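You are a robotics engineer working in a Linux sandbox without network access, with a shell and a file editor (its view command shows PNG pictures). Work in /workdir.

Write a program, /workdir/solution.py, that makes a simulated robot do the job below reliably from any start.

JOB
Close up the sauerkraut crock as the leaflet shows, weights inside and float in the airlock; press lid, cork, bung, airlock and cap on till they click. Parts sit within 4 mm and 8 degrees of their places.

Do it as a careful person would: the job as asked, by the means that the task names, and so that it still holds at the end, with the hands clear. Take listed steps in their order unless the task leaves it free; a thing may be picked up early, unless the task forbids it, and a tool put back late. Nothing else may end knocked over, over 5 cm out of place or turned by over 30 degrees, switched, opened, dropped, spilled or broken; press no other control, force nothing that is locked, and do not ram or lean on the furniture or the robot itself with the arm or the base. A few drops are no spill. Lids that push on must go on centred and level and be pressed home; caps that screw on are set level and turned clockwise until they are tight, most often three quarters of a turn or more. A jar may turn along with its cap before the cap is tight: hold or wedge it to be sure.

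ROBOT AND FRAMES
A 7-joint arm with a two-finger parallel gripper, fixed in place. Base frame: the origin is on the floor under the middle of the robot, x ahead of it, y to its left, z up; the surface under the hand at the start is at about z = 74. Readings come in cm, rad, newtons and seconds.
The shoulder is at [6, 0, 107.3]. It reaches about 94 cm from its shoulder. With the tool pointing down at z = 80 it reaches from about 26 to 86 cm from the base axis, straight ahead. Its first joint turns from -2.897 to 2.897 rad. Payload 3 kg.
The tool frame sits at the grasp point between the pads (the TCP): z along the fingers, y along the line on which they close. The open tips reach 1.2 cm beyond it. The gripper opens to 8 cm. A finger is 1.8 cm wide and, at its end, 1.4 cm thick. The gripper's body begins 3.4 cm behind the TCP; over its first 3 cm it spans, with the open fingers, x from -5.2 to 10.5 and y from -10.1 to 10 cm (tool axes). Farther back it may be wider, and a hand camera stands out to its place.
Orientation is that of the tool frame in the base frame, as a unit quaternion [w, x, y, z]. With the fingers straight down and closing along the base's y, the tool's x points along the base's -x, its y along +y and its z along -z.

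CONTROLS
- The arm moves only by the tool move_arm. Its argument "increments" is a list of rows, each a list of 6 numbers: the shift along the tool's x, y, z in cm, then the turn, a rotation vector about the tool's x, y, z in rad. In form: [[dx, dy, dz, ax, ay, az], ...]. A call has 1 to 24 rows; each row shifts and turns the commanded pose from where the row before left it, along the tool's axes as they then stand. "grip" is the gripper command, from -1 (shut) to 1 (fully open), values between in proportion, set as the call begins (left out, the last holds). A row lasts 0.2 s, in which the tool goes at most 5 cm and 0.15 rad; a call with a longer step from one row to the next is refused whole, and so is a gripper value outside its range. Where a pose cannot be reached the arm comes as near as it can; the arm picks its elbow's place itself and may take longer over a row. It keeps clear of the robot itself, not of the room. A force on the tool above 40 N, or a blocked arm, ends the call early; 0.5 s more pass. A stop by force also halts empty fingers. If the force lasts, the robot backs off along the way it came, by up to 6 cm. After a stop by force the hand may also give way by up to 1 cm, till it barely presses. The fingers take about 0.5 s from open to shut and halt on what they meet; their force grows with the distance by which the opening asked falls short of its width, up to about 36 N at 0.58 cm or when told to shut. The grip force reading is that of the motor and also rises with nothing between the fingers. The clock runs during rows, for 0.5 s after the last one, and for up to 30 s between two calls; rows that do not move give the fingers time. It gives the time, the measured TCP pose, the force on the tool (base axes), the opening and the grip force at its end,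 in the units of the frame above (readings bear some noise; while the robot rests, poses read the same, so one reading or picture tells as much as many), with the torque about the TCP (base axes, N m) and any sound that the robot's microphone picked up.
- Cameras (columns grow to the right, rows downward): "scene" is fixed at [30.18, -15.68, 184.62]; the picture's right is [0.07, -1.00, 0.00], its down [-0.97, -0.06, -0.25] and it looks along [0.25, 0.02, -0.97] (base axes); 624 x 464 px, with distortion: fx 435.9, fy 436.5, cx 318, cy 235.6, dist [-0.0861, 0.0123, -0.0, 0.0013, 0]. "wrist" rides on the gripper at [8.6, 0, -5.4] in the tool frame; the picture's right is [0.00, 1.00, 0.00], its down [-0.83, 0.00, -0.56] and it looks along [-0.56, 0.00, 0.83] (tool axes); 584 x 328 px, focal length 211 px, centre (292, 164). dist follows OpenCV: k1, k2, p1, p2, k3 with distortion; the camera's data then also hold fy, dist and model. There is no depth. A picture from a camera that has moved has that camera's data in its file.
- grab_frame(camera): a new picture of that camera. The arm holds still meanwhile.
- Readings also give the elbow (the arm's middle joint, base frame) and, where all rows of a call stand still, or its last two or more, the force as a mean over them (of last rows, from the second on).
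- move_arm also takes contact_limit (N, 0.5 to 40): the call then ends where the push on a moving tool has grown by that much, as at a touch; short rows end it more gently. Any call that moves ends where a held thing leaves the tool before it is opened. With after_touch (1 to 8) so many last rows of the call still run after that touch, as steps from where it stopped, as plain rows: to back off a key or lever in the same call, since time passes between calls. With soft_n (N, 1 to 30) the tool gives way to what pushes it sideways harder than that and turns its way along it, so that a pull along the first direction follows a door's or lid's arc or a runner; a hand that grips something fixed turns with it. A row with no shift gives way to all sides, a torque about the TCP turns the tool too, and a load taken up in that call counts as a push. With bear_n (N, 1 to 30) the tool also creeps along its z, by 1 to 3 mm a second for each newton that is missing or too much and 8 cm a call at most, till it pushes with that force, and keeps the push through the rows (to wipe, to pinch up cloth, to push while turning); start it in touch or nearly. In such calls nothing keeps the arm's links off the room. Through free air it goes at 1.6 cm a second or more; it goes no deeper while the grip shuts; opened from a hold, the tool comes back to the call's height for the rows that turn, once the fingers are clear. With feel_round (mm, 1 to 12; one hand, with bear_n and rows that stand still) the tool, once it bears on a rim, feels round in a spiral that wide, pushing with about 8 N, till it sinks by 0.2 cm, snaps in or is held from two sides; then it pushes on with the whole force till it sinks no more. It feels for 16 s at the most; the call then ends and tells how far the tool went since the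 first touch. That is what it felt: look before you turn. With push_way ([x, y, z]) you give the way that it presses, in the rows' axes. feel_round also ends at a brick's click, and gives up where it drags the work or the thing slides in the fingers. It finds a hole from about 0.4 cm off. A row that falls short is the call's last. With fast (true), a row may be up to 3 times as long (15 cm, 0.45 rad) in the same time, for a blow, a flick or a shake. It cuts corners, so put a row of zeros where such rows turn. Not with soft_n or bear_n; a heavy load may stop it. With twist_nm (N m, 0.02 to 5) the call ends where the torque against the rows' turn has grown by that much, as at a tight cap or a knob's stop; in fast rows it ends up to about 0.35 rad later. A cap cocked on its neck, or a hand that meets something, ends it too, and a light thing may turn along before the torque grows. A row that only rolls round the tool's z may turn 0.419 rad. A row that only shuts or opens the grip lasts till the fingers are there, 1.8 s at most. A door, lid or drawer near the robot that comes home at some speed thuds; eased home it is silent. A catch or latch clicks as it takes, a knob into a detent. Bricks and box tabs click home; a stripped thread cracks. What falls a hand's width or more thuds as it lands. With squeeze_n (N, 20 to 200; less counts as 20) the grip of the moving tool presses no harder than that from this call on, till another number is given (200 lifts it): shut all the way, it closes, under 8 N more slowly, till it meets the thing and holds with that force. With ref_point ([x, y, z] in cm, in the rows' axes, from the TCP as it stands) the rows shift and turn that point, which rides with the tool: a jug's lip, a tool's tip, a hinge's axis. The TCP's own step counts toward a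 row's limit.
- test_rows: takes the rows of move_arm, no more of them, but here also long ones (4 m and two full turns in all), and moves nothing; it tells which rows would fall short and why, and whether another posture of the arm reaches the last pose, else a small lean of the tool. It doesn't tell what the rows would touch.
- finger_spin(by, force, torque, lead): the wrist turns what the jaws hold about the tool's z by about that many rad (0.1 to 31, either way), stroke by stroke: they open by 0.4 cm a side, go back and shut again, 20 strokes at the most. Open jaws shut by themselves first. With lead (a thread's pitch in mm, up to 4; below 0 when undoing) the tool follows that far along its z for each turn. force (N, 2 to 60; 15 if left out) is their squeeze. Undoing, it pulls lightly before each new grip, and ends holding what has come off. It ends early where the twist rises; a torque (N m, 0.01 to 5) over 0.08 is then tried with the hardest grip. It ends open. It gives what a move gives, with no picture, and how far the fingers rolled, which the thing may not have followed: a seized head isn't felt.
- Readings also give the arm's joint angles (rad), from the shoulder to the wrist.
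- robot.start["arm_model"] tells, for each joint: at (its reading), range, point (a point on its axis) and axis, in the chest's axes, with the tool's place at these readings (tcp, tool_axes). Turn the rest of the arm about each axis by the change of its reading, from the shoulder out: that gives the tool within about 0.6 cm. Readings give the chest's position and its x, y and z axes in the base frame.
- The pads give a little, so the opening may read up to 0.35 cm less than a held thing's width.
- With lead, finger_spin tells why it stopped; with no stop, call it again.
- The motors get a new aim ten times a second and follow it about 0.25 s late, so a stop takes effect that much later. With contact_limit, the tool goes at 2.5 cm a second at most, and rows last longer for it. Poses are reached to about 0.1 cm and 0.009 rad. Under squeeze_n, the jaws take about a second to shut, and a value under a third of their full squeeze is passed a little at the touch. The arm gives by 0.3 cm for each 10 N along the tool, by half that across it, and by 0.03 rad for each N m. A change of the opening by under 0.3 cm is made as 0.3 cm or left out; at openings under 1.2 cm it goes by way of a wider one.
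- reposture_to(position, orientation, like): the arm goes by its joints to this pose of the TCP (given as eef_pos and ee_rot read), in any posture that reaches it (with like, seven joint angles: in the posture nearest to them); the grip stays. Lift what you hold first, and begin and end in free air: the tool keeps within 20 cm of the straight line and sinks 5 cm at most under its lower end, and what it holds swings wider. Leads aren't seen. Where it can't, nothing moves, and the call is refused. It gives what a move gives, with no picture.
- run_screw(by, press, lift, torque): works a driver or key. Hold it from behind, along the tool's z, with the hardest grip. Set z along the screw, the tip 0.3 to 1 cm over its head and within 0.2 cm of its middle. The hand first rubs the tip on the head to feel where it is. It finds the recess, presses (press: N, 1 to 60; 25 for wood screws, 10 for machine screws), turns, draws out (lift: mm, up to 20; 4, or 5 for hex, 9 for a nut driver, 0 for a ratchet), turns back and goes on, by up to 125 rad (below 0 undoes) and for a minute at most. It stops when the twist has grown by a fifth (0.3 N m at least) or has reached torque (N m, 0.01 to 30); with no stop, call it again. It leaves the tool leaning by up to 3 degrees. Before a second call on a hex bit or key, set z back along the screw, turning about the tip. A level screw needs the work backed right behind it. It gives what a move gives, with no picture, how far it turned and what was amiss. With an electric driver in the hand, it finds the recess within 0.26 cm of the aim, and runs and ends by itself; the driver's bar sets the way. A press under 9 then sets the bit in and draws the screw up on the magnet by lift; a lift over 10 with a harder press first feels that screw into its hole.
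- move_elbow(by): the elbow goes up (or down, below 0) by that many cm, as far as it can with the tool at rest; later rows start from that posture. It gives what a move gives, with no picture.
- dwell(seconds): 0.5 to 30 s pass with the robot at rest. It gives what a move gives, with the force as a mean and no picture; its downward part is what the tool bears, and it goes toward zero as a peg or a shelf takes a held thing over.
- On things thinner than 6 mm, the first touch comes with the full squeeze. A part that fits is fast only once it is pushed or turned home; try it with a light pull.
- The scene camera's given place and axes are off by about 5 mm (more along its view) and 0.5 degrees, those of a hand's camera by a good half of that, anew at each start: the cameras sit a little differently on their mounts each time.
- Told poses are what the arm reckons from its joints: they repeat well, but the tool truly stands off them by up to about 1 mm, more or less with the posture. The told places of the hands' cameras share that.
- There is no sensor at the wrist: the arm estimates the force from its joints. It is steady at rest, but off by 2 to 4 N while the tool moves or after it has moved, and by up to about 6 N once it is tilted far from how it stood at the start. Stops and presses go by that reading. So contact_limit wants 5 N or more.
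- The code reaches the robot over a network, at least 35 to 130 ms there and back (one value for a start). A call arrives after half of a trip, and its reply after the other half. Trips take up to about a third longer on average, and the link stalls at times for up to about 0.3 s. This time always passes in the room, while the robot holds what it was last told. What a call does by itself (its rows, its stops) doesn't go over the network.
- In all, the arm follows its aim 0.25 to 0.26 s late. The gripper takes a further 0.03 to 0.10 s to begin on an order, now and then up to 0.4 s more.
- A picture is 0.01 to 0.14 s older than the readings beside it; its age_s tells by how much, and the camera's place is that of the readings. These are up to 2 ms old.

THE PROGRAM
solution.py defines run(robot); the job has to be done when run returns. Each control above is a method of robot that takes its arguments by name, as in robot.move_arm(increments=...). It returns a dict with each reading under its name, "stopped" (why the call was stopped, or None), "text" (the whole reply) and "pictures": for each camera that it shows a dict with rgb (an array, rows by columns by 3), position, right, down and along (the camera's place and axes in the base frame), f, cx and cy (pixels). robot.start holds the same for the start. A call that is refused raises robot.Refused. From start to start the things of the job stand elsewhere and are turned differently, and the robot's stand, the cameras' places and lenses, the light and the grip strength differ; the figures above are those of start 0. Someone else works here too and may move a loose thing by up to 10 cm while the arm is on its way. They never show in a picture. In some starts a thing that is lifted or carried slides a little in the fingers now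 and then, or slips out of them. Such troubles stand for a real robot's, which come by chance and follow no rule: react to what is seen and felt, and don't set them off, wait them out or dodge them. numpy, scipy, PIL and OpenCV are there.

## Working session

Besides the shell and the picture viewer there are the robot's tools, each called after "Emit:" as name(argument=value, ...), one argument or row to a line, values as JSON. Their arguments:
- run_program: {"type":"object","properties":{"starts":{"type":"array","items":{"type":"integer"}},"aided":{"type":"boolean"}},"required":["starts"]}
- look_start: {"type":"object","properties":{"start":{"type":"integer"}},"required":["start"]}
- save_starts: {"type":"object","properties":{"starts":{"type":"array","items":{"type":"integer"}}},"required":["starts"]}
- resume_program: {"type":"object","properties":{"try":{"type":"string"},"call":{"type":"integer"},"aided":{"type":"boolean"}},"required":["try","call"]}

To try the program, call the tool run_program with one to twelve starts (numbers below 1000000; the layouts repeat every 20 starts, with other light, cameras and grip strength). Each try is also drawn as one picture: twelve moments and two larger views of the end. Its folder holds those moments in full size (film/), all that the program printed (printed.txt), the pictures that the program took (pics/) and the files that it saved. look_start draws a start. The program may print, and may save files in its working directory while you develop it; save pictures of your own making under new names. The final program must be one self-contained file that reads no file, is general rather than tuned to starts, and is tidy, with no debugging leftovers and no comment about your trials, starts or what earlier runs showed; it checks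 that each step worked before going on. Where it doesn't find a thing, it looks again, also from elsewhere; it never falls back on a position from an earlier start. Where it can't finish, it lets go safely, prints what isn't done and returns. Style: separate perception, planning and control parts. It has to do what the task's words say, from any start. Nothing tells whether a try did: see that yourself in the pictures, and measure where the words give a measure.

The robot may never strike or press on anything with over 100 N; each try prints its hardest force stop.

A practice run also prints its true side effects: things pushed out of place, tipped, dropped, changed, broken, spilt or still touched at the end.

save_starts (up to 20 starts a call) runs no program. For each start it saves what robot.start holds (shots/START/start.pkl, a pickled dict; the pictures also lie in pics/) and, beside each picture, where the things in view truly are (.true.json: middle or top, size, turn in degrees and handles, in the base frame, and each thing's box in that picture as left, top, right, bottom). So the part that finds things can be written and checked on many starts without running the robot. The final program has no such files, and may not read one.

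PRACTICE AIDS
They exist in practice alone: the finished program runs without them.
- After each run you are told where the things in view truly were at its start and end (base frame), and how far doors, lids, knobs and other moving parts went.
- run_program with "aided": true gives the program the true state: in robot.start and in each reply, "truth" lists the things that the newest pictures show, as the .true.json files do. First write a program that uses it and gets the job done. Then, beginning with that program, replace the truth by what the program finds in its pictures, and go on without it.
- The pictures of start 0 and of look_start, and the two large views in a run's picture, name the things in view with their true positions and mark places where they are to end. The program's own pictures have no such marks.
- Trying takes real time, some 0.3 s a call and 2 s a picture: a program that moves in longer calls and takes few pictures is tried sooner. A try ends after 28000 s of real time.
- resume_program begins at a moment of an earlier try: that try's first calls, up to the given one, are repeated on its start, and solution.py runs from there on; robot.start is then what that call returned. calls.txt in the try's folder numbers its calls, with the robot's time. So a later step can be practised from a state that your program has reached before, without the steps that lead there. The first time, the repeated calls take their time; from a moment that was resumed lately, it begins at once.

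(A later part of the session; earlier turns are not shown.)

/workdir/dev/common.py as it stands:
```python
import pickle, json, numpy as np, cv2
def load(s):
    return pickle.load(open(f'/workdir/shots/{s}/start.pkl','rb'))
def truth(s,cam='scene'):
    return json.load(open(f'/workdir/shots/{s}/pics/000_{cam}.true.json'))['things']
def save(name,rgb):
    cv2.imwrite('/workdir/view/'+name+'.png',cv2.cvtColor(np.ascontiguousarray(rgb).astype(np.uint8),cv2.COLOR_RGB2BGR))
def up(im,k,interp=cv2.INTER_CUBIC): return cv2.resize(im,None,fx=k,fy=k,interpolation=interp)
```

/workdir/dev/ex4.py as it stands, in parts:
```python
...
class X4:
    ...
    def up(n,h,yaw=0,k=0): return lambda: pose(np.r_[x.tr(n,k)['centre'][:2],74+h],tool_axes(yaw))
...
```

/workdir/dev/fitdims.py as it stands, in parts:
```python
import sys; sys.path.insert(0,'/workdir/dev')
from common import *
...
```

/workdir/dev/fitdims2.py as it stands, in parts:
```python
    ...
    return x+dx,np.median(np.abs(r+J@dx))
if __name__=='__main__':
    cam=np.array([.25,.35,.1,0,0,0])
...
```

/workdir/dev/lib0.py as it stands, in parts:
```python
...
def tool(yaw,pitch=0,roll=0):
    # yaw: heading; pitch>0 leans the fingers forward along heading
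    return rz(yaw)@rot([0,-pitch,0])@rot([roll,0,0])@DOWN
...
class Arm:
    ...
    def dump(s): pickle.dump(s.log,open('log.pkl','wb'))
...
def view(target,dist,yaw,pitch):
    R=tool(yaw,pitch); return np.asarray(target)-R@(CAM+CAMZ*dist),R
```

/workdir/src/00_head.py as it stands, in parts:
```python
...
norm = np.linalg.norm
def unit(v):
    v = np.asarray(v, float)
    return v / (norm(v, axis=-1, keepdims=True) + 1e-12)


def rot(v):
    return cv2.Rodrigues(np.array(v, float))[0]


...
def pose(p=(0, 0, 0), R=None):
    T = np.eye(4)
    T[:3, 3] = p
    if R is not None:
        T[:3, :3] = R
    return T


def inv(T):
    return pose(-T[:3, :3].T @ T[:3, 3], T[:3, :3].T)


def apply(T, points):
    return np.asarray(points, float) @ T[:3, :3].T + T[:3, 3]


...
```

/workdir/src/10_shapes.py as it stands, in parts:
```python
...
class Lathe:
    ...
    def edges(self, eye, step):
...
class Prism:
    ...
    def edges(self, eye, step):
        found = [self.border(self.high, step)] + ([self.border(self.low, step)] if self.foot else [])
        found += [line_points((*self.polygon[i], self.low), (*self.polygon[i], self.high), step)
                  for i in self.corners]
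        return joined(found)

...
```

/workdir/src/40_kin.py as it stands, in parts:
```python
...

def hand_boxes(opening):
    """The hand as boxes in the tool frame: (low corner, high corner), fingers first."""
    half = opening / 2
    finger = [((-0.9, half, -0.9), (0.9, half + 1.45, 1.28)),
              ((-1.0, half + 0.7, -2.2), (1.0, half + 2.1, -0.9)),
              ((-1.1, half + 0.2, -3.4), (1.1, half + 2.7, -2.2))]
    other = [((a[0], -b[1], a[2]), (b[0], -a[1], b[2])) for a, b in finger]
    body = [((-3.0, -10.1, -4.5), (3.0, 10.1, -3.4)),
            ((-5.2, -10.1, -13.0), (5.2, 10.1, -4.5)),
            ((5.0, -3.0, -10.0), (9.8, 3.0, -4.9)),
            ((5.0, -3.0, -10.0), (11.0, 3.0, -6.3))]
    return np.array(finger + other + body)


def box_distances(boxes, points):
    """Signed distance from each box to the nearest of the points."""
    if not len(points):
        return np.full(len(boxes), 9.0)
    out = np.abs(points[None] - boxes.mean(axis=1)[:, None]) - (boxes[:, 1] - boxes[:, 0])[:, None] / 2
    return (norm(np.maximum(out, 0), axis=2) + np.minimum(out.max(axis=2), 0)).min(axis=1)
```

Emit:
run_program(
  starts=[0,1,2,3,4,5,6,7,8,9],
  aided=true,
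)

```text
start 0: the program ran to its end; ended at 52 s after 48 calls; force stops 0; side effects: none; picture: runs/011_start0/film.png
truly, at the start (base frame, cm): sauerkraut crock middle [44.9, -11.8, 80.0], turned -174.0 degrees; cabbage plate middle [66.7, -22.7, 76.1], turned -179.0 degrees; crock weight middle [53.0, -42.1, 75.6], turned 24.0 degrees; crock weight middle [84.9, -1.8, 75.6], turned -61.0 degrees; airlock float middle [63.8, 32.9, 75.5], turned 179.0 degrees; crock lid middle [66.4, 7.0, 75.8], turned -91.0 degrees; cork middle [78.4, 15.8, 74.9], turned -17.0 degrees; rubber bung middle [54.0, 11.8, 75.5], turned 134.0 degrees; airlock middle [91.8, 13.9, 75.8], turned 124.0 degrees; airlock cap middle [44.5, 10.3, 74.6], turned 118.0 degrees; airlock stand middle [72.0, 26.0, 75.3], turned -90.0 degrees
truly, at the end (base frame, cm): sauerkraut crock middle [44.9, -11.8, 80.0], turned -174.0 degrees; cabbage plate middle [66.7, -22.7, 76.1], turned -179.0 degrees; crock weight middle [53.0, -42.1, 75.6], turned 24.0 degrees; crock weight middle [84.9, -1.8, 75.6], turned -61.0 degrees; crock lid middle [66.4, 7.0, 75.8], turned -91.0 degrees; cork middle [78.4, 15.8, 74.9], turned -17.0 degrees; rubber bung middle [54.0, 11.8, 75.5], turned 134.0 degrees; airlock middle [91.8, 13.9, 75.8], turned 124.0 degrees; airlock cap middle [44.5, 10.3, 74.6], turned 118.0 degrees; airlock stand middle [72.0, 26.0, 75.3], turned -90.0 degrees

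start 1: the program ran to its end; ended at 54 s after 48 calls; force stops 0; side effects: none; picture: runs/011_start1/film.png
truly, at the start (base frame, cm): sauerkraut crock middle [46.3, 53.5, 80.0], turned -45.0 degrees; cabbage plate middle [40.7, 34.9, 76.1], turned 125.0 degrees; crock weight middle [65.3, 22.3, 75.6], turned -64.0 degrees; crock weight middle [63.4, 43.6, 75.6], turned -67.0 degrees; airlock float middle [14.7, 45.1, 75.5], turned 94.0 degrees; crock lid middle [27.5, 47.5, 75.8], turned 135.0 degrees; cork middle [1.8, 69.2, 74.9], turned -88.0 degrees; rubber bung middle [3.9, 57.4, 75.5], turned 133.0 degrees; airlock middle [58.3, 71.1, 75.8], turned 32.0 degrees; airlock cap middle [11.0, 83.9, 74.6], turned -19.0 degrees; airlock stand middle [25.5, 83.4, 75.3], turned -45.0 degrees
truly, at the end (base frame, cm): sauerkraut crock middle [46.3, 53.5, 80.0], turned -45.0 degrees; cabbage plate middle [40.7, 34.9, 76.1], turned 125.0 degrees; crock weight middle [65.3, 22.3, 75.6], turned -64.0 degrees; crock weight middle [63.4, 43.6, 75.6], turned -67.0 degrees; airlock float middle [14.7, 45.1, 75.5], turned 94.0 degrees; crock lid middle [27.5, 47.5, 75.8], turned 135.0 degrees; cork middle [1.8, 69.2, 74.9], turned -88.0 degrees; rubber bung middle [3.9, 57.4, 75.5], turned 133.0 degrees; airlock middle [58.3, 71.1, 75.8], turned 32.0 degrees; airlock cap middle [11.0, 83.9, 74.6], turned -19.0 degrees; airlock stand middle [25.5, 83.4, 75.3], turned -45.0 degrees

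start 2: the program ran to its end; ended at 53 s after 48 calls; force stops 0; side effects: none; picture: runs/011_start2/film.png
truly, at the start (base frame, cm): sauerkraut crock middle [56.5, -5.4, 80.0], turned 98.0 degrees; cabbage plate middle [49.0, -26.0, 76.1], turned -153.0 degrees; crock weight middle [69.5, -35.2, 75.6], turned -38.0 degrees; crock weight middle [75.5, -12.1, 75.6], turned 107.0 degrees; airlock float middle [75.0, 24.6, 75.5], turned 104.0 degrees; crock lid middle [60.8, 14.4, 75.8], turned -163.0 degrees; cork middle [62.4, 32.0, 74.9], turned -156.0 degrees; rubber bung middle [74.4, 9.3, 75.5], turned 70.0 degrees; airlock middle [57.3, 40.9, 75.8], turned -72.0 degrees; airlock cap middle [46.3, 18.9, 74.6], turned 32.0 degrees
truly, at the end (base frame, cm): sauerkraut crock middle [56.5, -5.4, 80.0], turned 98.0 degrees; cabbage plate middle [49.0, -26.0, 76.1], turned -153.0 degrees; crock weight middle [69.5, -35.2, 75.6], turned -38.0 degrees; crock weight middle [75.5, -12.1, 75.6], turned 107.0 degrees; airlock float middle [75.0, 24.6, 75.5], turned 104.0 degrees; crock lid middle [60.8, 14.4, 75.8], turned -163.0 degrees; cork middle [62.4, 32.0, 74.9], turned -156.0 degrees; rubber bung middle [74.4, 9.3, 75.5], turned 70.0 degrees; airlock middle [57.3, 40.9, 75.8], turned -72.0 degrees; airlock cap middle [46.3, 18.9, 74.6], turned 32.0 degrees; leaflet middle [93.1, -22.3, 87.3], turned -90.0 degrees

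start 3: the program ran to its end; ended at 56 s after 48 calls; force stops 0; side effects: none; picture: runs/011_start3/film.png
truly, at the start (base frame, cm): sauerkraut crock middle [64.9, -4.7, 80.0], turned -103.0 degrees; cabbage plate middle [45.2, -16.3, 76.1], turned -35.0 degrees; crock weight middle [71.2, -40.2, 75.6], turned 173.0 degrees; crock weight middle [72.3, -27.9, 75.6], turned -82.0 degrees; airlock float middle [51.2, 9.8, 75.5], turned -71.0 degrees; crock lid middle [66.6, 14.5, 75.8], turned -98.0 degrees; cork middle [47.8, 20.2, 74.9], turned -163.0 degrees; rubber bung middle [88.5, 20.1, 75.5], turned -149.0 degrees; airlock middle [55.6, 31.9, 75.8], turned -16.0 degrees; airlock cap middle [74.1, 42.1, 74.6], turned -132.0 degrees; airlock stand middle [72.0, 31.0, 75.3], turned -90.0 degrees
truly, at the end (base frame, cm): sauerkraut crock middle [64.9, -4.7, 80.0], turned -103.0 degrees; cabbage plate middle [45.2, -16.3, 76.1], turned -35.0 degrees; crock weight middle [71.2, -40.2, 75.6], turned 173.0 degrees; crock weight middle [72.3, -27.9, 75.6], turned -82.0 degrees; airlock float middle [51.2, 9.8, 75.5], turned -71.0 degrees; crock lid middle [66.6, 14.5, 75.8], turned -98.0 degrees; cork middle [47.8, 20.2, 74.9], turned -163.0 degrees; rubber bung middle [88.5, 20.1, 75.5], turned -149.0 degrees; airlock middle [55.6, 31.9, 75.8], turned -16.0 degrees; airlock cap middle [74.1, 42.1, 74.6], turned -132.0 degrees

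start 4: the program ran to its end; ended at 58 s after 54 calls; force stops 0; side effects: none; picture: runs/011_start4/film.png
truly, at the start (base frame, cm): sauerkraut crock middle [53.4, 1.2, 80.0], turned 7.0 degrees; cabbage plate middle [53.7, -17.5, 76.1], turned -118.0 degrees; crock weight middle [65.8, -36.9, 75.6], turned 174.0 degrees; crock weight middle [74.1, -11.7, 75.6], turned -114.0 degrees; airlock float middle [76.1, 9.6, 75.5], turned -93.0 degrees; crock lid middle [63.9, 27.1, 75.8], turned -89.0 degrees; cork middle [67.8, 9.8, 74.9], turned 23.0 degrees; rubber bung middle [44.0, 40.8, 75.5], turned -19.0 degrees; airlock middle [42.9, 15.2, 75.8], turned -178.0 degrees; airlock cap middle [59.0, 48.4, 74.6], turned -179.0 degrees; airlock stand middle [72.0, 41.0, 75.3], turned -90.0 degrees
truly, at the end (base frame, cm): sauerkraut crock middle [53.4, 1.2, 80.0], turned 7.0 degrees; cabbage plate middle [53.7, -17.5, 76.1], turned -118.0 degrees; crock weight middle [65.8, -36.9, 75.6], turned 174.0 degrees; crock weight middle [74.1, -11.7, 75.6], turned -114.0 degrees; airlock float middle [76.1, 9.6, 75.5], turned -93.0 degrees; crock lid middle [63.9, 27.1, 75.8], turned -89.0 degrees; cork middle [67.8, 9.8, 74.9], turned 23.0 degrees; rubber bung middle [44.0, 40.8, 75.5], turned -19.0 degrees; airlock middle [42.9, 15.2, 75.8], turned -178.0 degrees; airlock cap middle [59.0, 48.4, 74.6], turned -179.0 degrees; leaflet middle [94.2, -4.8, 87.3], turned -81.0 degrees

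start 5: the program ran to its end; ended at 58 s after 54 calls; force stops 0; side effects: none; picture: runs/011_start5/film.png
truly, at the start (base frame, cm): sauerkraut crock middle [56.2, -3.6, 80.0], turned -90.0 degrees; cabbage plate middle [51.9, -26.6, 76.1], turned 76.0 degrees; crock weight middle [60.0, -43.1, 75.6], turned -152.0 degrees; crock weight middle [70.8, -17.9, 75.6], turned 84.0 degrees; airlock float middle [63.4, 32.2, 75.5], turned 156.0 degrees; crock lid middle [59.9, 17.6, 75.8], turned -92.0 degrees; cork middle [45.9, 37.3, 74.9], turned 175.0 degrees; rubber bung middle [46.4, 21.2, 75.5], turned 66.0 degrees; airlock middle [74.9, 3.5, 75.8], turned 26.0 degrees; airlock cap middle [72.6, 46.6, 74.6], turned 28.0 degrees; airlock stand middle [72.0, 36.0, 75.3], turned -90.0 degrees
truly, at the end (base frame, cm): sauerkraut crock middle [56.2, -3.6, 80.0], turned -90.0 degrees; cabbage plate middle [51.9, -26.6, 76.1], turned 76.0 degrees; crock weight middle [60.0, -43.1, 75.6], turned -152.0 degrees; crock weight middle [70.8, -17.9, 75.6], turned 84.0 degrees; airlock float middle [63.4, 32.2, 75.5], turned 156.0 degrees; crock lid middle [59.9, 17.6, 75.8], turned -92.0 degrees; cork middle [45.9, 37.3, 74.9], turned 175.0 degrees; rubber bung middle [46.4, 21.2, 75.5], turned 66.0 degrees; airlock middle [74.9, 3.5, 75.8], turned 26.0 degrees; airlock cap middle [72.6, 46.6, 74.6], turned 28.0 degrees; leaflet middle [92.4, -25.4, 87.3], turned -98.0 degrees

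start 6: the program ran to its end; ended at 59 s after 54 calls; force stops 0; side effects: none; picture: runs/011_start6/film.png
truly, at the start (base frame, cm): sauerkraut crock middle [55.4, 39.1, 80.0], turned -40.0 degrees; cabbage plate middle [62.5, 13.1, 76.1], turned -29.0 degrees; crock weight middle [90.0, 11.3, 75.6], turned -128.0 degrees; crock weight middle [83.3, 28.7, 75.6], turned -97.0 degrees; airlock float middle [47.7, 53.4, 75.5], turned -53.0 degrees; crock lid middle [11.1, 55.8, 75.8], turned -88.0 degrees; cork middle [46.7, 59.3, 74.9], turned 74.0 degrees; rubber bung middle [30.6, 47.5, 75.5], turned -21.0 degrees; airlock middle [38.8, 56.4, 75.8], turned 74.0 degrees; airlock cap middle [31.7, 65.7, 74.6], turned 34.0 degrees
truly, at the end (base frame, cm): sauerkraut crock middle [55.4, 39.1, 80.0], turned -40.0 degrees; cabbage plate middle [62.5, 13.1, 76.1], turned -29.0 degrees; crock weight middle [90.0, 11.3, 75.6], turned -128.0 degrees; crock weight middle [83.3, 28.7, 75.6], turned -97.0 degrees; airlock float middle [47.7, 53.4, 75.5], turned -53.0 degrees; crock lid middle [11.1, 55.8, 75.8], turned -88.0 degrees; cork middle [46.7, 59.3, 74.9], turned 74.0 degrees; rubber bung middle [30.6, 47.5, 75.5], turned -21.0 degrees; airlock middle [38.8, 56.4, 75.8], turned 74.0 degrees; airlock cap middle [31.7, 65.7, 74.6], turned 34.0 degrees; airlock stand middle [36.1, 72.8, 75.3], turned -45.0 degrees

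start 7: the program ran to its end; ended at 62 s after 54 calls; force stops 0; side effects: none; picture: runs/011_start7/film.png
truly, at the start (base frame, cm): sauerkraut crock middle [70.4, 10.7, 80.0], turned 89.0 degrees; cabbage plate middle [47.9, -11.6, 76.1], turned 96.0 degrees; crock weight middle [56.9, -34.8, 75.6], turned -61.0 degrees; crock weight middle [72.5, -14.8, 75.6], turned -129.0 degrees; airlock float middle [53.5, 43.4, 75.5], turned -61.0 degrees; crock lid middle [44.6, 22.0, 75.8], turned 102.0 degrees; cork middle [49.5, 0.7, 74.9], turned -46.0 degrees; rubber bung middle [63.7, 38.1, 75.5], turned -122.0 degrees; airlock middle [74.3, 42.6, 78.0], turned 84.0 degrees; airlock cap middle [74.7, 24.2, 74.6], turned 113.0 degrees
truly, at the end (base frame, cm): sauerkraut crock middle [70.4, 10.7, 80.0], turned 89.0 degrees; cabbage plate middle [47.9, -11.6, 76.1], turned 96.0 degrees; crock weight middle [56.9, -34.8, 75.6], turned -61.0 degrees; crock weight middle [72.5, -14.8, 75.6], turned -129.0 degrees; airlock float middle [53.5, 43.4, 75.5], turned -61.0 degrees; crock lid middle [44.6, 22.0, 75.8], turned 102.0 degrees; cork middle [49.5, 0.7, 74.9], turned -46.0 degrees; rubber bung middle [63.7, 38.1, 75.5], turned -122.0 degrees; airlock middle [74.3, 42.6, 78.0], turned 84.0 degrees; airlock cap middle [74.7, 24.2, 74.6], turned 113.0 degrees; airlock stand middle [76.9, 38.6, 75.3], turned -63.0 degrees

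start 8: the program ran to its end; ended at 59 s after 54 calls; force stops 0; side effects: none; picture: runs/011_start8/film.png
truly, at the start (base frame, cm): sauerkraut crock middle [71.2, -8.3, 80.0], turned 11.0 degrees; cabbage plate middle [67.9, -33.1, 76.1], turned 156.0 degrees; crock weight middle [54.0, -53.1, 75.6], turned -14.0 degrees; crock weight middle [48.7, -15.4, 75.6], turned 96.0 degrees; airlock float middle [58.9, -7.4, 75.5], turned 76.0 degrees; crock lid middle [65.9, 11.5, 75.8], turned -99.0 degrees; cork middle [56.4, 28.8, 74.9], turned -1.0 degrees; rubber bung middle [35.7, 15.9, 75.5], turned -165.0 degrees; airlock middle [49.1, 16.1, 75.8], turned 20.0 degrees; airlock cap middle [40.6, 0.8, 74.6], turned 42.0 degrees
truly, at the end (base frame, cm): sauerkraut crock middle [71.2, -8.3, 80.0], turned 11.0 degrees; cabbage plate middle [67.9, -33.1, 76.1], turned 156.0 degrees; crock weight middle [54.0, -53.1, 75.6], turned -14.0 degrees; crock weight middle [48.7, -15.4, 75.6], turned 96.0 degrees; airlock float middle [58.9, -7.4, 75.5], turned 76.0 degrees; crock lid middle [65.9, 11.5, 75.8], turned -99.0 degrees; cork middle [56.4, 28.8, 74.9], turned -1.0 degrees; airlock middle [49.1, 16.1, 75.8], turned 20.0 degrees; airlock cap middle [40.6, 0.8, 74.6], turned 42.0 degrees; airlock stand middle [72.0, 26.0, 75.3], turned -90.0 degrees

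start 9: the program ran to its end; ended at 59 s after 54 calls; force stops 0; side effects: none; picture: runs/011_start9/film.png
truly, at the start (base frame, cm): sauerkraut crock middle [59.9, -6.8, 80.0], turned -99.0 degrees; cabbage plate middle [52.9, -29.0, 76.1], turned -98.0 degrees; crock weight middle [67.5, -50.5, 75.6], turned 115.0 degrees; crock weight middle [71.6, -25.8, 75.6], turned -169.0 degrees; airlock float middle [75.2, -4.9, 75.5], turned 116.0 degrees; crock lid middle [55.4, 16.5, 75.8], turned -47.0 degrees; cork middle [70.7, 18.7, 74.9], turned -55.0 degrees; rubber bung middle [84.1, 17.2, 75.5], turned -38.0 degrees; airlock middle [42.2, 35.6, 75.8], turned 146.0 degrees; airlock cap middle [75.6, 10.0, 74.6], turned -124.0 degrees
truly, at the end (base frame, cm): sauerkraut crock middle [59.9, -6.8, 80.0], turned -99.0 degrees; cabbage plate middle [52.9, -29.0, 76.1], turned -98.0 degrees; crock weight middle [67.5, -50.5, 75.6], turned 115.0 degrees; crock weight middle [71.6, -25.8, 75.6], turned -169.0 degrees; airlock float middle [75.2, -4.9, 75.5], turned 116.0 degrees; crock lid middle [55.4, 16.5, 75.8], turned -47.0 degrees; cork middle [70.7, 18.7, 74.9], turned -55.0 degrees; rubber bung middle [84.1, 17.2, 75.5], turned -38.0 degrees; airlock middle [42.2, 35.6, 75.8], turned 146.0 degrees; airlock cap middle [75.6, 10.0, 74.6], turned -124.0 degrees; airlock stand middle [72.0, 31.0, 75.3], turned -90.0 degrees
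```

Emit:
run_program(
  starts=[10,11,12,13,14,15,16,17,18,19],
  aided=true,
)

```text
start 10: the program ran to its end; ended at 45 s after 43 calls; force stops 0; side effects: none; picture: runs/012_start10/film.png
truly, at the start (base frame, cm): sauerkraut crock middle [58.9, 30.4, 80.0], turned 96.0 degrees; cabbage plate middle [71.0, 11.7, 76.1], turned -45.0 degrees; crock weight middle [83.3, 4.9, 75.6], turned -130.0 degrees; crock weight middle [82.3, 25.7, 75.6], turned -37.0 degrees; airlock float middle [49.3, 66.8, 75.5], turned 149.0 degrees; crock lid middle [66.3, 54.2, 75.8], turned 150.0 degrees; cork middle [34.8, 46.1, 74.9], turned 93.0 degrees; rubber bung middle [36.9, 56.7, 75.5], turned 23.0 degrees; airlock middle [44.6, 39.0, 75.8], turned -132.0 degrees; airlock cap middle [41.0, 63.2, 74.6], turned -47.0 degrees; airlock stand middle [49.2, 45.8, 75.3], turned -70.0 degrees
truly, at the end (base frame, cm): sauerkraut crock middle [58.9, 30.4, 80.0], turned 96.0 degrees; cabbage plate middle [71.0, 11.7, 76.1], turned -45.0 degrees; crock weight middle [83.3, 4.9, 75.6], turned -130.0 degrees; crock weight middle [82.3, 25.7, 75.6], turned -37.0 degrees; airlock float middle [49.3, 66.8, 75.5], turned 149.0 degrees; crock lid middle [66.3, 54.2, 75.8], turned 150.0 degrees; cork middle [34.8, 46.1, 74.9], turned 93.0 degrees; rubber bung middle [36.9, 56.7, 75.5], turned 23.0 degrees; airlock middle [44.6, 39.0, 75.8], turned -132.0 degrees; airlock cap middle [41.0, 63.2, 74.6], turned -47.0 degrees; leaflet middle [98.9, 35.0, 87.3], turned -41.0 degrees; airlock stand middle [49.2, 45.8, 75.3], turned -70.0 degrees

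start 11: the program ran to its end; ended at 59 s after 54 calls; force stops 0; side effects: none; picture: runs/012_start11/film.png
truly, at the start (base frame, cm): sauerkraut crock middle [67.5, -2.7, 80.0], turned 4.0 degrees; cabbage plate middle [46.8, -24.8, 76.1], turned -46.0 degrees; crock weight middle [71.6, -45.0, 75.6], turned 143.0 degrees; crock weight middle [73.3, -22.4, 75.6], turned 43.0 degrees; airlock float middle [60.6, 8.9, 75.5], turned -63.0 degrees; crock lid middle [74.8, 18.9, 75.8], turned -24.0 degrees; cork middle [46.8, 8.9, 74.9], turned 62.0 degrees; rubber bung middle [67.1, 50.6, 75.5], turned 57.0 degrees; airlock middle [89.3, 26.1, 75.8], turned 0.0 degrees; airlock cap middle [52.6, 27.4, 74.6], turned -75.0 degrees
truly, at the end (base frame, cm): sauerkraut crock middle [67.5, -2.7, 80.0], turned 4.0 degrees; cabbage plate middle [46.8, -24.8, 76.1], turned -46.0 degrees; crock weight middle [71.6, -45.0, 75.6], turned 143.0 degrees; crock weight middle [73.3, -22.4, 75.6], turned 43.0 degrees; crock lid middle [74.8, 18.9, 75.8], turned -24.0 degrees; rubber bung middle [67.1, 50.6, 75.5], turned 57.0 degrees; airlock middle [89.3, 26.1, 75.8], turned 0.0 degrees

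start 12: the program ran to its end; ended at 54 s after 48 calls; force stops 0; side effects: none; picture: runs/012_start12/film.png
truly, at the start (base frame, cm): sauerkraut crock middle [58.2, 7.2, 80.0], turned 87.0 degrees; cabbage plate middle [55.8, -12.6, 76.1], turned -134.0 degrees; crock weight middle [70.0, -27.8, 75.6], turned -1.0 degrees; crock weight middle [72.3, -2.1, 75.6], turned -95.0 degrees; airlock float middle [84.2, 11.1, 75.5], turned -142.0 degrees; crock lid middle [47.5, 31.1, 75.8], turned -100.0 degrees; cork middle [53.5, 47.1, 74.9], turned 3.0 degrees; rubber bung middle [58.6, 45.6, 75.5], turned -108.0 degrees; airlock middle [64.6, 20.3, 75.8], turned 77.0 degrees; airlock cap middle [91.1, 23.2, 74.6], turned 39.0 degrees
truly, at the end (base frame, cm): sauerkraut crock middle [58.2, 7.2, 80.0], turned 87.0 degrees; cabbage plate middle [55.8, -12.6, 76.1], turned -134.0 degrees; crock weight middle [70.0, -27.8, 75.6], turned -1.0 degrees; crock weight middle [72.3, -2.1, 75.6], turned -95.0 degrees; airlock float middle [84.2, 11.1, 75.5], turned -142.0 degrees; crock lid middle [47.5, 31.1, 75.8], turned -100.0 degrees; cork middle [53.5, 47.1, 74.9], turned 3.0 degrees; rubber bung middle [58.6, 45.6, 75.5], turned -108.0 degrees; airlock middle [64.6, 20.3, 75.8], turned 77.0 degrees; airlock cap middle [91.1, 23.2, 74.6], turned 39.0 degrees; airlock stand middle [72.0, 41.0, 75.3], turned -90.0 degrees

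start 13: the program ran to its end; ended at 59 s after 54 calls; force stops 0; side effects: none; picture: runs/012_start13/film.png
truly, at the start (base frame, cm): sauerkraut crock middle [65.3, -2.4, 80.0], turned -93.0 degrees; cabbage plate middle [64.5, -22.1, 76.1], turned 82.0 degrees; crock weight middle [65.4, -41.5, 75.6], turned -104.0 degrees; crock weight middle [79.9, 22.6, 75.6], turned -112.0 degrees; airlock float middle [56.9, 20.1, 75.5], turned -106.0 degrees; crock lid middle [42.6, 17.6, 75.8], turned -61.0 degrees; cork middle [58.9, 11.6, 74.9], turned -103.0 degrees; rubber bung middle [70.5, 19.1, 75.5], turned -25.0 degrees; airlock middle [72.2, 47.2, 75.8], turned -162.0 degrees; airlock cap middle [47.8, 36.9, 74.6], turned 136.0 degrees
truly, at the end (base frame, cm): sauerkraut crock middle [65.3, -2.4, 80.0], turned -93.0 degrees; cabbage plate middle [64.5, -22.1, 76.1], turned 82.0 degrees; crock weight middle [65.4, -41.5, 75.6], turned -104.0 degrees; crock weight middle [79.9, 22.6, 75.6], turned -112.0 degrees; airlock float middle [56.9, 20.1, 75.5], turned -106.0 degrees; crock lid middle [42.6, 17.6, 75.8], turned -61.0 degrees; cork middle [58.9, 11.6, 74.9], turned -103.0 degrees; rubber bung middle [70.5, 19.1, 75.5], turned -25.0 degrees; airlock middle [72.2, 47.2, 75.8], turned -162.0 degrees; airlock cap middle [47.8, 36.9, 74.6], turned 136.0 degrees; leaflet middle [94.1, -20.3, 87.3], turned -97.0 degrees

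start 14: the program ran to its end; ended at 58 s after 54 calls; force stops 0; side effects: none; picture: runs/012_start14/film.png
truly, at the start (base frame, cm): sauerkraut crock middle [84.5, 10.5, 80.0], turned -90.0 degrees; cabbage plate middle [45.3, -18.5, 76.1], turned -168.0 degrees; crock weight middle [59.6, -49.6, 75.6], turned 135.0 degrees; crock weight middle [74.0, -24.6, 75.6], turned 83.0 degrees; airlock float middle [58.3, 11.5, 75.5], turned -123.0 degrees; crock lid middle [53.8, -1.3, 75.8], turned -175.0 degrees; cork middle [47.6, 14.3, 74.9], turned -123.0 degrees; rubber bung middle [52.8, 34.4, 75.5], turned 70.0 degrees; airlock middle [85.1, 23.5, 75.8], turned -93.0 degrees; airlock cap middle [70.5, 13.3, 74.6], turned -147.0 degrees; airlock stand middle [72.0, 26.0, 75.3], turned -90.0 degrees
truly, at the end (base frame, cm): sauerkraut crock middle [84.5, 10.5, 80.0], turned -90.0 degrees; cabbage plate middle [45.3, -18.5, 76.1], turned -168.0 degrees; crock weight middle [59.6, -49.6, 75.6], turned 135.0 degrees; crock weight middle [74.0, -24.6, 75.6], turned 83.0 degrees; airlock float middle [58.3, 11.5, 75.5], turned -123.0 degrees; crock lid middle [53.8, -1.3, 75.8], turned -175.0 degrees; cork middle [47.6, 14.3, 74.9], turned -123.0 degrees; rubber bung middle [52.8, 34.4, 75.5], turned 70.0 degrees; airlock middle [85.1, 23.5, 75.8], turned -93.0 degrees; airlock cap middle [70.5, 13.3, 74.6], turned -147.0 degrees; airlock stand middle [72.0, 26.0, 75.3], turned -90.0 degrees

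start 15: the program ran to its end; ended at 49 s after 43 calls; force stops 0; side effects: none; picture: runs/012_start15/film.png
truly, at the start (base frame, cm): sauerkraut crock middle [58.7, 37.5, 80.0], turned -45.0 degrees; cabbage plate middle [67.7, 22.8, 76.1], turned 27.0 degrees; crock weight middle [74.5, 7.3, 75.6], turned 18.0 degrees; crock weight middle [78.8, 37.4, 75.6], turned 145.0 degrees; airlock float middle [18.7, 45.5, 75.5], turned -141.0 degrees; crock lid middle [44.9, 52.7, 75.8], turned -152.0 degrees; cork middle [22.6, 65.0, 74.9], turned -130.0 degrees; rubber bung middle [25.2, 53.7, 75.5], turned 119.0 degrees; airlock middle [66.4, 58.0, 75.8], turned 2.0 degrees; airlock cap middle [32.9, 61.5, 74.6], turned 98.0 degrees
truly, at the end (base frame, cm): sauerkraut crock middle [58.7, 37.5, 80.0], turned -45.0 degrees; cabbage plate middle [67.7, 22.8, 76.1], turned 27.0 degrees; crock weight middle [74.5, 7.3, 75.6], turned 18.0 degrees; crock weight middle [78.8, 37.4, 75.6], turned 145.0 degrees; airlock float middle [18.7, 45.5, 75.5], turned -141.0 degrees; crock lid middle [44.9, 52.7, 75.8], turned -152.0 degrees; cork middle [22.6, 65.0, 74.9], turned -130.0 degrees; rubber bung middle [25.2, 53.7, 75.5], turned 119.0 degrees; airlock middle [66.4, 58.0, 75.8], turned 2.0 degrees; airlock cap middle [32.9, 61.5, 74.6], turned 98.0 degrees; airlock stand middle [39.6, 69.3, 75.3], turned -45.0 degrees

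start 16: the program ran to its end; ended at 51 s after 48 calls; force stops 0; side effects: none; picture: runs/012_start16/film.png
truly, at the start (base frame, cm): sauerkraut crock middle [64.8, -10.2, 80.0], turned -91.0 degrees; cabbage plate middle [57.0, -27.9, 76.1], turned -79.0 degrees; crock weight middle [63.3, -45.8, 75.6], turned 39.0 degrees; crock weight middle [72.8, -31.6, 75.6], turned -75.0 degrees; airlock float middle [64.4, 37.8, 75.5], turned -76.0 degrees; crock lid middle [71.3, 7.6, 75.8], turned 2.0 degrees; cork middle [57.1, 6.4, 74.9], turned 178.0 degrees; rubber bung middle [58.9, 33.1, 75.5], turned -103.0 degrees; airlock middle [83.9, 19.7, 75.8], turned 87.0 degrees; airlock cap middle [43.0, 5.5, 74.6], turned -144.0 degrees
truly, at the end (base frame, cm): sauerkraut crock middle [64.8, -10.2, 80.0], turned -91.0 degrees; cabbage plate middle [57.0, -27.9, 76.1], turned -79.0 degrees; crock weight middle [63.3, -45.8, 75.6], turned 39.0 degrees; crock weight middle [72.8, -31.6, 75.6], turned -75.0 degrees; airlock float middle [64.4, 37.8, 75.5], turned -76.0 degrees; crock lid middle [71.3, 7.6, 75.8], turned 2.0 degrees; cork middle [57.1, 6.4, 74.9], turned 178.0 degrees; rubber bung middle [58.9, 33.1, 75.5], turned -103.0 degrees; airlock middle [83.9, 19.7, 75.8], turned 87.0 degrees; airlock cap middle [43.0, 5.5, 74.6], turned -144.0 degrees; leaflet middle [92.5, -31.3, 87.3], turned -83.0 degrees

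start 17: the program ran to its end; ended at 59 s after 54 calls; force stops 0; side effects: none; picture: runs/012_start17/film.png
truly, at the start (base frame, cm): sauerkraut crock middle [59.8, -1.3, 80.0], turned 107.0 degrees; cabbage plate middle [62.3, -40.4, 76.1], turned 136.0 degrees; crock weight middle [76.6, -38.8, 75.6], turned -90.0 degrees; crock weight middle [71.4, -22.7, 75.6], turned -89.0 degrees; airlock float middle [83.1, -0.2, 75.5], turned -128.0 degrees; crock lid middle [51.8, 36.9, 75.8], turned 23.0 degrees; cork middle [44.7, 11.4, 74.9], turned 101.0 degrees; rubber bung middle [65.6, 25.9, 75.5], turned -94.0 degrees; airlock middle [78.5, -9.9, 75.8], turned 42.0 degrees; airlock cap middle [84.9, 8.7, 74.6], turned 57.0 degrees; airlock stand middle [72.0, 26.0, 75.3], turned -90.0 degrees
truly, at the end (base frame, cm): sauerkraut crock middle [59.8, -1.3, 80.0], turned 107.0 degrees; cabbage plate middle [62.3, -40.4, 76.1], turned 136.0 degrees; crock weight middle [76.6, -38.8, 75.6], turned -90.0 degrees; crock weight middle [71.4, -22.7, 75.6], turned -89.0 degrees; airlock float middle [83.1, -0.2, 75.5], turned -128.0 degrees; crock lid middle [51.8, 36.9, 75.8], turned 23.0 degrees; cork middle [44.7, 11.4, 74.9], turned 101.0 degrees; rubber bung middle [65.6, 25.9, 75.5], turned -94.0 degrees; airlock middle [78.5, -9.9, 75.8], turned 42.0 degrees; airlock cap middle [84.9, 8.7, 74.6], turned 57.0 degrees; airlock stand middle [72.0, 26.0, 75.3], turned -90.0 degrees

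start 18: the program ran to its end; ended at 58 s after 54 calls; force stops 0; side effects: none; picture: runs/012_start18/film.png
truly, at the start (base frame, cm): sauerkraut crock middle [64.7, -5.0, 80.0], turned 88.0 degrees; cabbage plate middle [43.0, -1.3, 76.1], turned -56.0 degrees; crock weight middle [67.7, -40.9, 75.6], turned -74.0 degrees; crock weight middle [41.7, -22.1, 75.6], turned -153.0 degrees; airlock float middle [56.9, 31.3, 75.5], turned 51.0 degrees; crock lid middle [79.4, 14.1, 75.8], turned -95.0 degrees; cork middle [60.1, 43.7, 74.9], turned 124.0 degrees; rubber bung middle [58.0, 24.4, 75.5], turned 51.0 degrees; airlock middle [42.0, 32.5, 75.8], turned -140.0 degrees; airlock cap middle [76.4, 42.5, 74.6], turned 144.0 degrees
truly, at the end (base frame, cm): sauerkraut crock middle [64.7, -5.0, 80.0], turned 88.0 degrees; cabbage plate middle [43.0, -1.3, 76.1], turned -56.0 degrees; crock weight middle [67.7, -40.9, 75.6], turned -74.0 degrees; crock weight middle [41.7, -22.1, 75.6], turned -153.0 degrees; airlock float middle [56.9, 31.3, 75.5], turned 51.0 degrees; crock lid middle [79.4, 14.1, 75.8], turned -95.0 degrees; cork middle [60.1, 43.7, 74.9], turned 124.0 degrees; rubber bung middle [58.0, 24.4, 75.5], turned 51.0 degrees; airlock middle [42.0, 32.5, 75.8], turned -140.0 degrees; airlock cap middle [76.4, 42.5, 74.6], turned 144.0 degrees; airlock stand middle [72.0, 31.0, 75.3], turned -90.0 degrees

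start 19: the program ran to its end; ended at 56 s after 48 calls; force stops 0; side effects: none; picture: runs/012_start19/film.png
truly, at the start (base frame, cm): sauerkraut crock middle [67.5, -12.9, 80.0], turned 7.0 degrees; cabbage plate middle [50.8, -35.0, 76.1], turned 75.0 degrees; crock weight middle [69.2, -48.1, 75.6], turned -152.0 degrees; crock weight middle [51.7, -18.3, 75.6], turned -104.0 degrees; airlock float middle [46.1, 5.6, 75.5], turned 18.0 degrees; crock lid middle [84.0, 17.4, 75.8], turned -88.0 degrees; cork middle [55.1, -4.9, 74.9], turned -74.0 degrees; rubber bung middle [36.7, 19.0, 75.5], turned -2.0 degrees; airlock middle [64.7, -0.8, 75.8], turned -94.0 degrees; airlock cap middle [80.7, 34.6, 74.6], turned 172.0 degrees
truly, at the end (base frame, cm): sauerkraut crock middle [67.5, -12.9, 80.0], turned 7.0 degrees; cabbage plate middle [50.8, -35.0, 76.1], turned 75.0 degrees; crock weight middle [69.2, -48.1, 75.6], turned -152.0 degrees; crock weight middle [51.7, -18.3, 75.6], turned -104.0 degrees; airlock float middle [46.1, 5.6, 75.5], turned 18.0 degrees; crock lid middle [84.0, 17.4, 75.8], turned -88.0 degrees; cork middle [55.1, -4.9, 74.9], turned -74.0 degrees; rubber bung middle [36.7, 19.0, 75.5], turned -2.0 degrees; airlock middle [64.7, -0.8, 75.8], turned -94.0 degrees; airlock cap middle [80.7, 34.6, 74.6], turned 172.0 degrees; leaflet middle [93.2, -16.6, 87.3], turned -91.0 degrees
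```

```bash
cd /workdir
python - <<'E'
s=open('/workdir/src/40_kin.py').read()
i=s.index('def hand_boxes'); j=s.index('def box_distances')
open('/workdir/src/17_hand.py','w').write('\n'+s[i:j].rstrip()+'\n\n')
open('/workdir/src/40_kin.py','w').write(s[:i]+s[j:])
E
cat > src/20_view.py <<'E'
# ======================================================================================
# Perception: pictures and edge fits
# ======================================================================================

OPPONENTS = np.array([[1 / 3, 1.3, 0], [1 / 3, -1.3, 0.9], [1 / 3, 0, -0.9]], np.float32)
BLACK_LEVEL = 15.0
FAINTEST_EDGE = 0.02


def sample(image, pixels):
    """The image's values at pixels (any shape ending in 2), interpolated."""
    flat = pixels.reshape(-1, 2).astype(np.float32)
    padded = np.resize(flat, (len(flat) // 512 + 1, 512, 2))
    values = cv2.remap(image, padded, None, cv2.INTER_LINEAR, borderMode=cv2.BORDER_REPLICATE)
    return values.reshape(-1, *image.shape[2:])[:len(flat)].reshape(pixels.shape[:-1] + image.shape[2:])


class View:
    """One picture of the hand's camera, with the pose and the opening of the hand."""

    def __init__(self, picture, tool, opening, mount):
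        self.rgb = cv2.GaussianBlur(np.asarray(picture["rgb"], np.float32), (0, 0), 0.7) + BLACK_LEVEL
        self.focal, self.centre = picture["f"], np.array([picture["cx"], picture["cy"]]) - 0.5
        self.size = np.array(self.rgb.shape[1::-1])
        self.tool, self.opening = tool, opening
        self.camera = tool @ mount
        self.colour = np.log(self.rgb) @ OPPONENTS
        self.grain = self.edge_directions()

    @property
    def eye(self):
        return self.camera[:3, 3]

    def edge_directions(self):
        """For each pixel the edge's normal as cosine and sine of twice its angle, times its strength."""
        smooth = cv2.GaussianBlur(self.colour, (0, 0), 0.6)
        dx, dy = (cv2.Sobel(smooth, -1, *order, scale=1 / 8) for order in ((1, 0), (0, 1)))
        xx, yy, xy = (dx * dx).sum(2), (dy * dy).sum(2), (dx * dy).sum(2)
        return np.dstack([xx - yy, 2 * xy]) / (xx + yy + 0.04 ** 2)[..., None]

    def project(self, points):
        local = apply(inv(self.camera), points)
        return self.focal * local[..., :2] / np.maximum(local[..., 2:], 0.1) + self.centre

    def rays(self, pixels):
        return np.concatenate([(pixels - self.centre) / self.focal, np.ones(pixels.shape[:-1] + (1,))],
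                              axis=-1) @ self.camera[:3, :3].T

    def frames(self, pixels):
        return np.all((pixels > 3) & (pixels < self.size - 4), axis=-1)

    def shows(self, points):
        """Which points lie in the picture and not behind a finger."""
        eye = apply(inv(self.tool), self.eye)
        way = apply(inv(self.tool), points) - eye
        shown = self.frames(self.project(points))
        for box in hand_boxes(self.opening)[:FINGER_BOXES]:
            ends = (box + [[-0.1], [0.1]] - eye) / (way[..., None, :] + 1e-9)
            enter, leave = ends.min(axis=-2).max(axis=-1), ends.max(axis=-2).min(axis=-1)
            shown &= (enter > leave) | (enter > 1) | (leave < 0)
        return shown

    def normals(self, points, tangents):
        """Pixels of edge points, and the edge's normal in the picture at each."""
        pixels = self.project(points)
        along = unit(self.project(points + 0.01 * tangents) - pixels)
        return pixels, np.stack([-along[:, 1], along[:, 0]], axis=1)

    def nearest_edges(self, pixels, normals, reach):
        """How far along each normal the likeliest edge lies, and its contrast."""
        steps = np.arange(-reach - 1, reach + 1.01, 0.5)
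        line = pixels[:, None] + steps[:, None] * normals[:, None]
        beside = normals[:, None, ::-1] * [1, -1]
        profile = sum(sample(self.rgb, line + side * beside) for side in (-1, 0, 1))
        change = (profile[:, 2:] - profile[:, :-2]) / profile.mean(axis=1, keepdims=True)
        slope, steps = norm(change @ OPPONENTS, axis=2), steps[2:-2]
        before, here, after = slope[:, :-2], slope[:, 1:-1], slope[:, 2:]
        peaks = here * ((here >= after) & (here > before))
        best = np.arange(len(peaks)), (np.sqrt(peaks) * np.exp(-(steps / reach) ** 2)).argmax(axis=1)
        fine = (before - after)[best] / ((before + after - 2 * here)[best] - 1e-9)
        return steps[best[1]] + np.clip(fine / 4, -0.25, 0.25), peaks[best]

    def edge_terms(self, points, tangents, reach, axes, pivot):
        """For edge points: the way to the edges seen, its weight, and how a shift along the axes and a
        turn about the pivot would move the points toward them."""
        pixels, normals = self.normals(points, tangents)
        gaps, contrast = self.nearest_edges(pixels, normals, reach)
        local = apply(inv(self.camera), points)
        pull = np.c_[normals, -np.sum(normals * local[:, :2], axis=1) / local[:, 2]] * self.focal / local[:, 2:]
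        pull = pull @ self.camera[:3, :3].T
        weights = np.clip(contrast / FAINTEST_EDGE - 0.7, 0, 3) / 3
        return gaps, weights, np.c_[pull @ axes, np.cross(points - pivot, pull) @ axes]


def robust_step(terms, tolerance, spread, so_far):
    """The change of six pose numbers that closes the gaps, against their prior spread."""
    gaps, weights, slopes = (np.concatenate(part) for part in zip(*terms))
    slopes, step = slopes * spread, np.zeros(6)
    for _ in range(6):
        trust = weights / (1 + ((gaps - slopes @ step) / tolerance) ** 2)
        step = np.linalg.solve((slopes.T * trust) @ slopes + np.eye(6),
                               (slopes.T * trust) @ gaps - so_far / np.maximum(spread, 1e-9))
    return step * spread


def displacement(change, axes, pivot):
    """The motion that shifts along the axes and turns about the pivot by six numbers."""
    R = rot(axes @ change[3:])
    return pose(pivot + axes @ change[:3] - R @ pivot, R)

E
cat > dev/data.py <<'E'
import sys,glob,os,time; sys.path.insert(0,'/workdir/dev')
from common import *
for f in sorted(glob.glob('/workdir/src/*.py')): exec(compile(open(f).read(),f,'exec'))
np.set_printoptions(precision=3,suppress=True,linewidth=200)
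NAMES={'sauerkraut crock':'crock','cabbage plate':'plate','crock weight':'weight','airlock float':'float','crock lid':'lid','cork':'cork','rubber bung':'bung','airlock':'airlock','airlock cap':'cap','airlock stand':'stand','leaflet':'leaflet'}
NOMINAL=pose([8.62,0,-5.44],np.array([[0,1,0],[-.8272,0,-.5619],[-.5619,0,.8272]]).T)
def survey_log(s): return pickle.load(open(glob.glob(f'/workdir/runs/01[12]_start{s}/log.pkl')[0],'rb'))
def truths(L):
    out={}
    for d in L:
        for t in d['truth'] or []: out[(NAMES[t['name']],round(t['centre'][0]),round(t['centre'][1]))]=t
    return [(k[0],t) for k,t in out.items()]
def mk(d,mount): return View(d,pose(d['p'],d['R']),d['w'],mount)
def sheet(ims,n):
    ims=list(ims)
    while len(ims)%n: ims.append(0*ims[0])
    return np.vstack([np.hstack(ims[i:i+n]) for i in range(0,len(ims),n)])
def crop(view,P,k=300,mark=True,scale=0.65,gamma=0.8,least=12):
    uv=view.project(P); c=(uv.min(0)+uv.max(0))/2; r=max(least,(uv.max(0)-uv.min(0)).max()*scale)
    s=k/(2*r); M=np.array([[s,0,k/2-s*c[0]],[0,s,k/2-s*c[1]]])
    im=cv2.warpAffine((255*(np.clip(view.rgb-15,0,255)/255.)**gamma).astype(np.uint8),M,(k,k),flags=cv2.INTER_CUBIC)
    if mark:
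        for u in uv@M[:,:2].T+M[:,2]: cv2.circle(im,tuple(int(round(v*16)) for v in u),14,(0,255,255),-1,cv2.LINE_AA,4)
    return im
def label(im,t): cv2.putText(im,t,(3,14),0,0.45,(0,0,0),3); cv2.putText(im,t,(3,14),0,0.45,(255,255,255),1); return im
E
sed -i 's/^def hand_boxes/FINGER_BOXES = 6\n\n\ndef hand_boxes/' src/17_hand.py
cat > dev/cal1.py <<'E'
# mount of each survey start from things' edges (true places, a free base offset)
from data import *
def tpose(n,t):
    R=rot(np.radians(t['yaw'])*Z); m=np.array([0,3.1,0]) if n=='weight' else np.zeros(3)
    return pose(np.r_[t['centre'][:2],74]-R@m,R)
def bundle(s):
    L=[d for d in survey_log(s) if d['tag'] in('survey','cal','start')]
    things=[[n,tpose(n,t)] for n,t in truths(L) if n in('crock','plate','lid','weight','cap','stand','float','bung')]
    V=[mk(d,NOMINAL) for d in L]; M=NOMINAL.copy(); N=len(things); tot=np.zeros(7+3*N)
    spread=np.r_[.5,.5,.5,.01,.01,.01,.1,np.tile([.15,.15,.01],N)]
    for reach in (8,6,5,4,3,2,2,1.5,1.5):
        G=[];W=[];J=[]
        for v in V:
            v.camera=v.tool@M
            for i,(n,T) in enumerate(things):
                S=SHAPES[n]; c=apply(T,S.middle)
                if not v.shows(c[None])[0]: continue
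                p,t=S.edges(apply(inv(T),v.eye),3*norm(c-v.eye)/211); p=apply(T,p); t=t@T[:3,:3].T; ok=v.shows(p); p,t=p[ok],t[ok]
                if len(p)<5: continue
                g,w,jc=v.edge_terms(p,t,reach,v.tool[:3,:3],v.tool[:3,3]); _,_,jo=v.edge_terms(p,t,reach,np.eye(3),T[:3,3])
                j=np.zeros((len(p),7+3*N)); j[:,:6]=-jc; j[:,6]=jo[:,2]; j[:,7+3*i:10+3*i]=jo[:,[0,1,5]]
                G.append(g);W.append(w);J.append(j)
        G,W,J=np.concatenate(G),np.concatenate(W),np.vstack(J)*spread; x=0*tot
        for k in range(8):
            tr=W/(1+((G-J@x)/(reach/3))**2); x=np.linalg.solve((J.T*tr)@J+np.eye(len(x)),(J.T*tr)@G-tot/spread)
        r=np.median(np.abs(G-J@x)[W>.5]); x*=spread; tot+=x; M=displacement(x[:6],np.eye(3),np.zeros(3))@M
        for i,th in enumerate(things): th[1]=displacement(np.r_[x[7+3*i:9+3*i],x[6],0,0,x[9+3*i]],np.eye(3),th[1][:3,3])@th[1]
    d=tot[7:].reshape(-1,3)
    print(s,'tcp shift',tot[:3],'rot',np.degrees(tot[3:6]),'dz %.3f'%tot[6],'res %.2f'%r,'xy',d[:,:2].mean(0),d[:,:2].std(0),flush=True)
    return M,things
if __name__=='__main__':
    pickle.dump({s:bundle(s) for s in range(20)},open('cal1.pkl','wb'))
E
cd dev && time python cal1.py
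```

```text
0 tcp shift [-0.213  0.126  0.128] rot [ 0.213  0.262 -0.226] dz -0.093 res 0.26 xy [-0.031 -0.007] [0.026 0.049]
1 tcp shift [-0.082 -0.123  0.273] rot [ 0.15  -0.222  0.096] dz -0.080 res 0.37 xy [-0.121  0.042] [0.056 0.04 ]
2 tcp shift [ 0.305 -0.073 -0.414] rot [0.144 0.135 0.411] dz 0.001 res 0.30 xy [-0.029 -0.02 ] [0.036 0.035]
3 tcp shift [ 0.12   0.089 -0.196] rot [-0.113 -0.164 -0.136] dz -0.015 res 0.37 xy [-0.012  0.017] [0.038 0.05 ]
4 tcp shift [-0.604  0.132  0.451] rot [-0.285 -0.1    0.04 ] dz -0.074 res 0.30 xy [ 0.006 -0.015] [0.025 0.025]
5 tcp shift [-0.092 -0.263  0.356] rot [-0.13   0.118  0.156] dz -0.053 res 0.29 xy [0.027 0.014] [0.036 0.024]
6 tcp shift [-0.176  0.059  0.252] rot [ 0.216 -0.249  0.126] dz -0.029 res 0.32 xy [-0.018  0.007] [0.027 0.034]
7 tcp shift [-0.394  0.187  0.33 ] rot [ 0.255 -0.211  0.125] dz -0.123 res 0.28 xy [-0.029  0.046] [0.042 0.052]
8 tcp shift [-0.308  0.203  0.6  ] rot [ 0.284 -0.192 -0.107] dz -0.162 res 0.33 xy [-0.014  0.024] [0.033 0.031]
9 tcp shift [-0.197 -0.366  0.065] rot [-0.031  0.065  0.246] dz -0.050 res 0.28 xy [0.032 0.012] [0.038 0.034]
10 tcp shift [-0.313 -0.184  0.354] rot [ 0.13  -0.172 -0.013] dz -0.035 res 0.35 xy [-0.054  0.148] [0.059 0.064]
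11 tcp shift [-0.048  0.148  0.236] rot [-0.159  0.232 -0.154] dz -0.115 res 0.28 xy [-0.005  0.059] [0.048 0.051]
12 tcp shift [-0.252  0.246 -0.076] rot [-0.386  0.403 -0.088] dz -0.033 res 0.30 xy [0.099 0.011] [0.045 0.057]
13 tcp shift [0.246 0.248 0.013] rot [-0.043  0.177 -0.319] dz -0.074 res 0.30 xy [-0.039 -0.036] [0.048 0.028]
14 tcp shift [ 0.188 -0.044 -0.46 ] rot [0.213 0.006 0.623] dz -0.082 res 0.28 xy [-0.015  0.043] [0.038 0.031]
15 tcp shift [ 0.165  0.078 -0.099] rot [0.123 0.066 0.033] dz 0.018 res 0.31 xy [-0.077  0.048] [0.017 0.042]
16 tcp shift [ 0.357 -0.124 -0.058] rot [ 0.142 -0.253 -0.033] dz -0.124 res 0.35 xy [-0.083  0.075] [0.052 0.017]
17 tcp shift [ 0.142 -0.175  0.006] rot [ 0.186 -0.123  0.287] dz -0.047 res 0.28 xy [ 0.016 -0.123] [0.048 0.029]
18 tcp shift [ 0.151  0.029 -0.182] rot [-0.346  0.307 -0.127] dz -0.076 res 0.28 xy [-0.037  0.004] [0.036 0.04 ]
19 tcp shift [-0.188 -0.031 -0.028] rot [ 0.151  0.078 -0.016] dz -0.088 res 0.34 xy [0.001 0.022] [0.046 0.048]
real	0m39.788s
user	0m59.669s
sys	0m0.271s
```

```bash
cd /workdir/dev && cat > fing0.py <<'E'
from data import *
C=pickle.load(open('cal1.pkl','rb'))
# mean picture of the right finger, warped to the plane x=0.87 of the finger frame
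acc={}
for s in range(20):
    for d in survey_log(s)[:4]:
        v=View(d,np.eye(4),d['w'],C[s][0])
        for sg in (1,-1):
            ys=np.arange(-.5,4,0.01); zs=np.arange(2,-4,-0.01)
            Zg,Yg=np.meshgrid(zs,ys,indexing='ij'); P=np.stack([0*Yg+0.87,sg*(Yg+d['w']/2),Zg],-1)
            acc.setdefault(round(d['w']),[]).append(sample(v.rgb,v.project(P)))
ims=[]
for k,a in acc.items():
    im=(255*((np.mean(a,0)-15).clip(0)/255)**.8).astype(np.uint8)
    for y in np.arange(0,4,.5): cv2.line(im,(int((y+.5)*100),0),(int((y+.5)*100),600),(0,255,255),1) if y%1==0 else None
    for z in range(-3,2): cv2.line(im,(0,int((2-z)*100)),(450,int((2-z)*100)),(0,255,255),1)
    ims.append(label(im,str(k)))
save('t',up(np.hstack(ims),1.3))
E
python fing0.py
```

```text
(no output)
```

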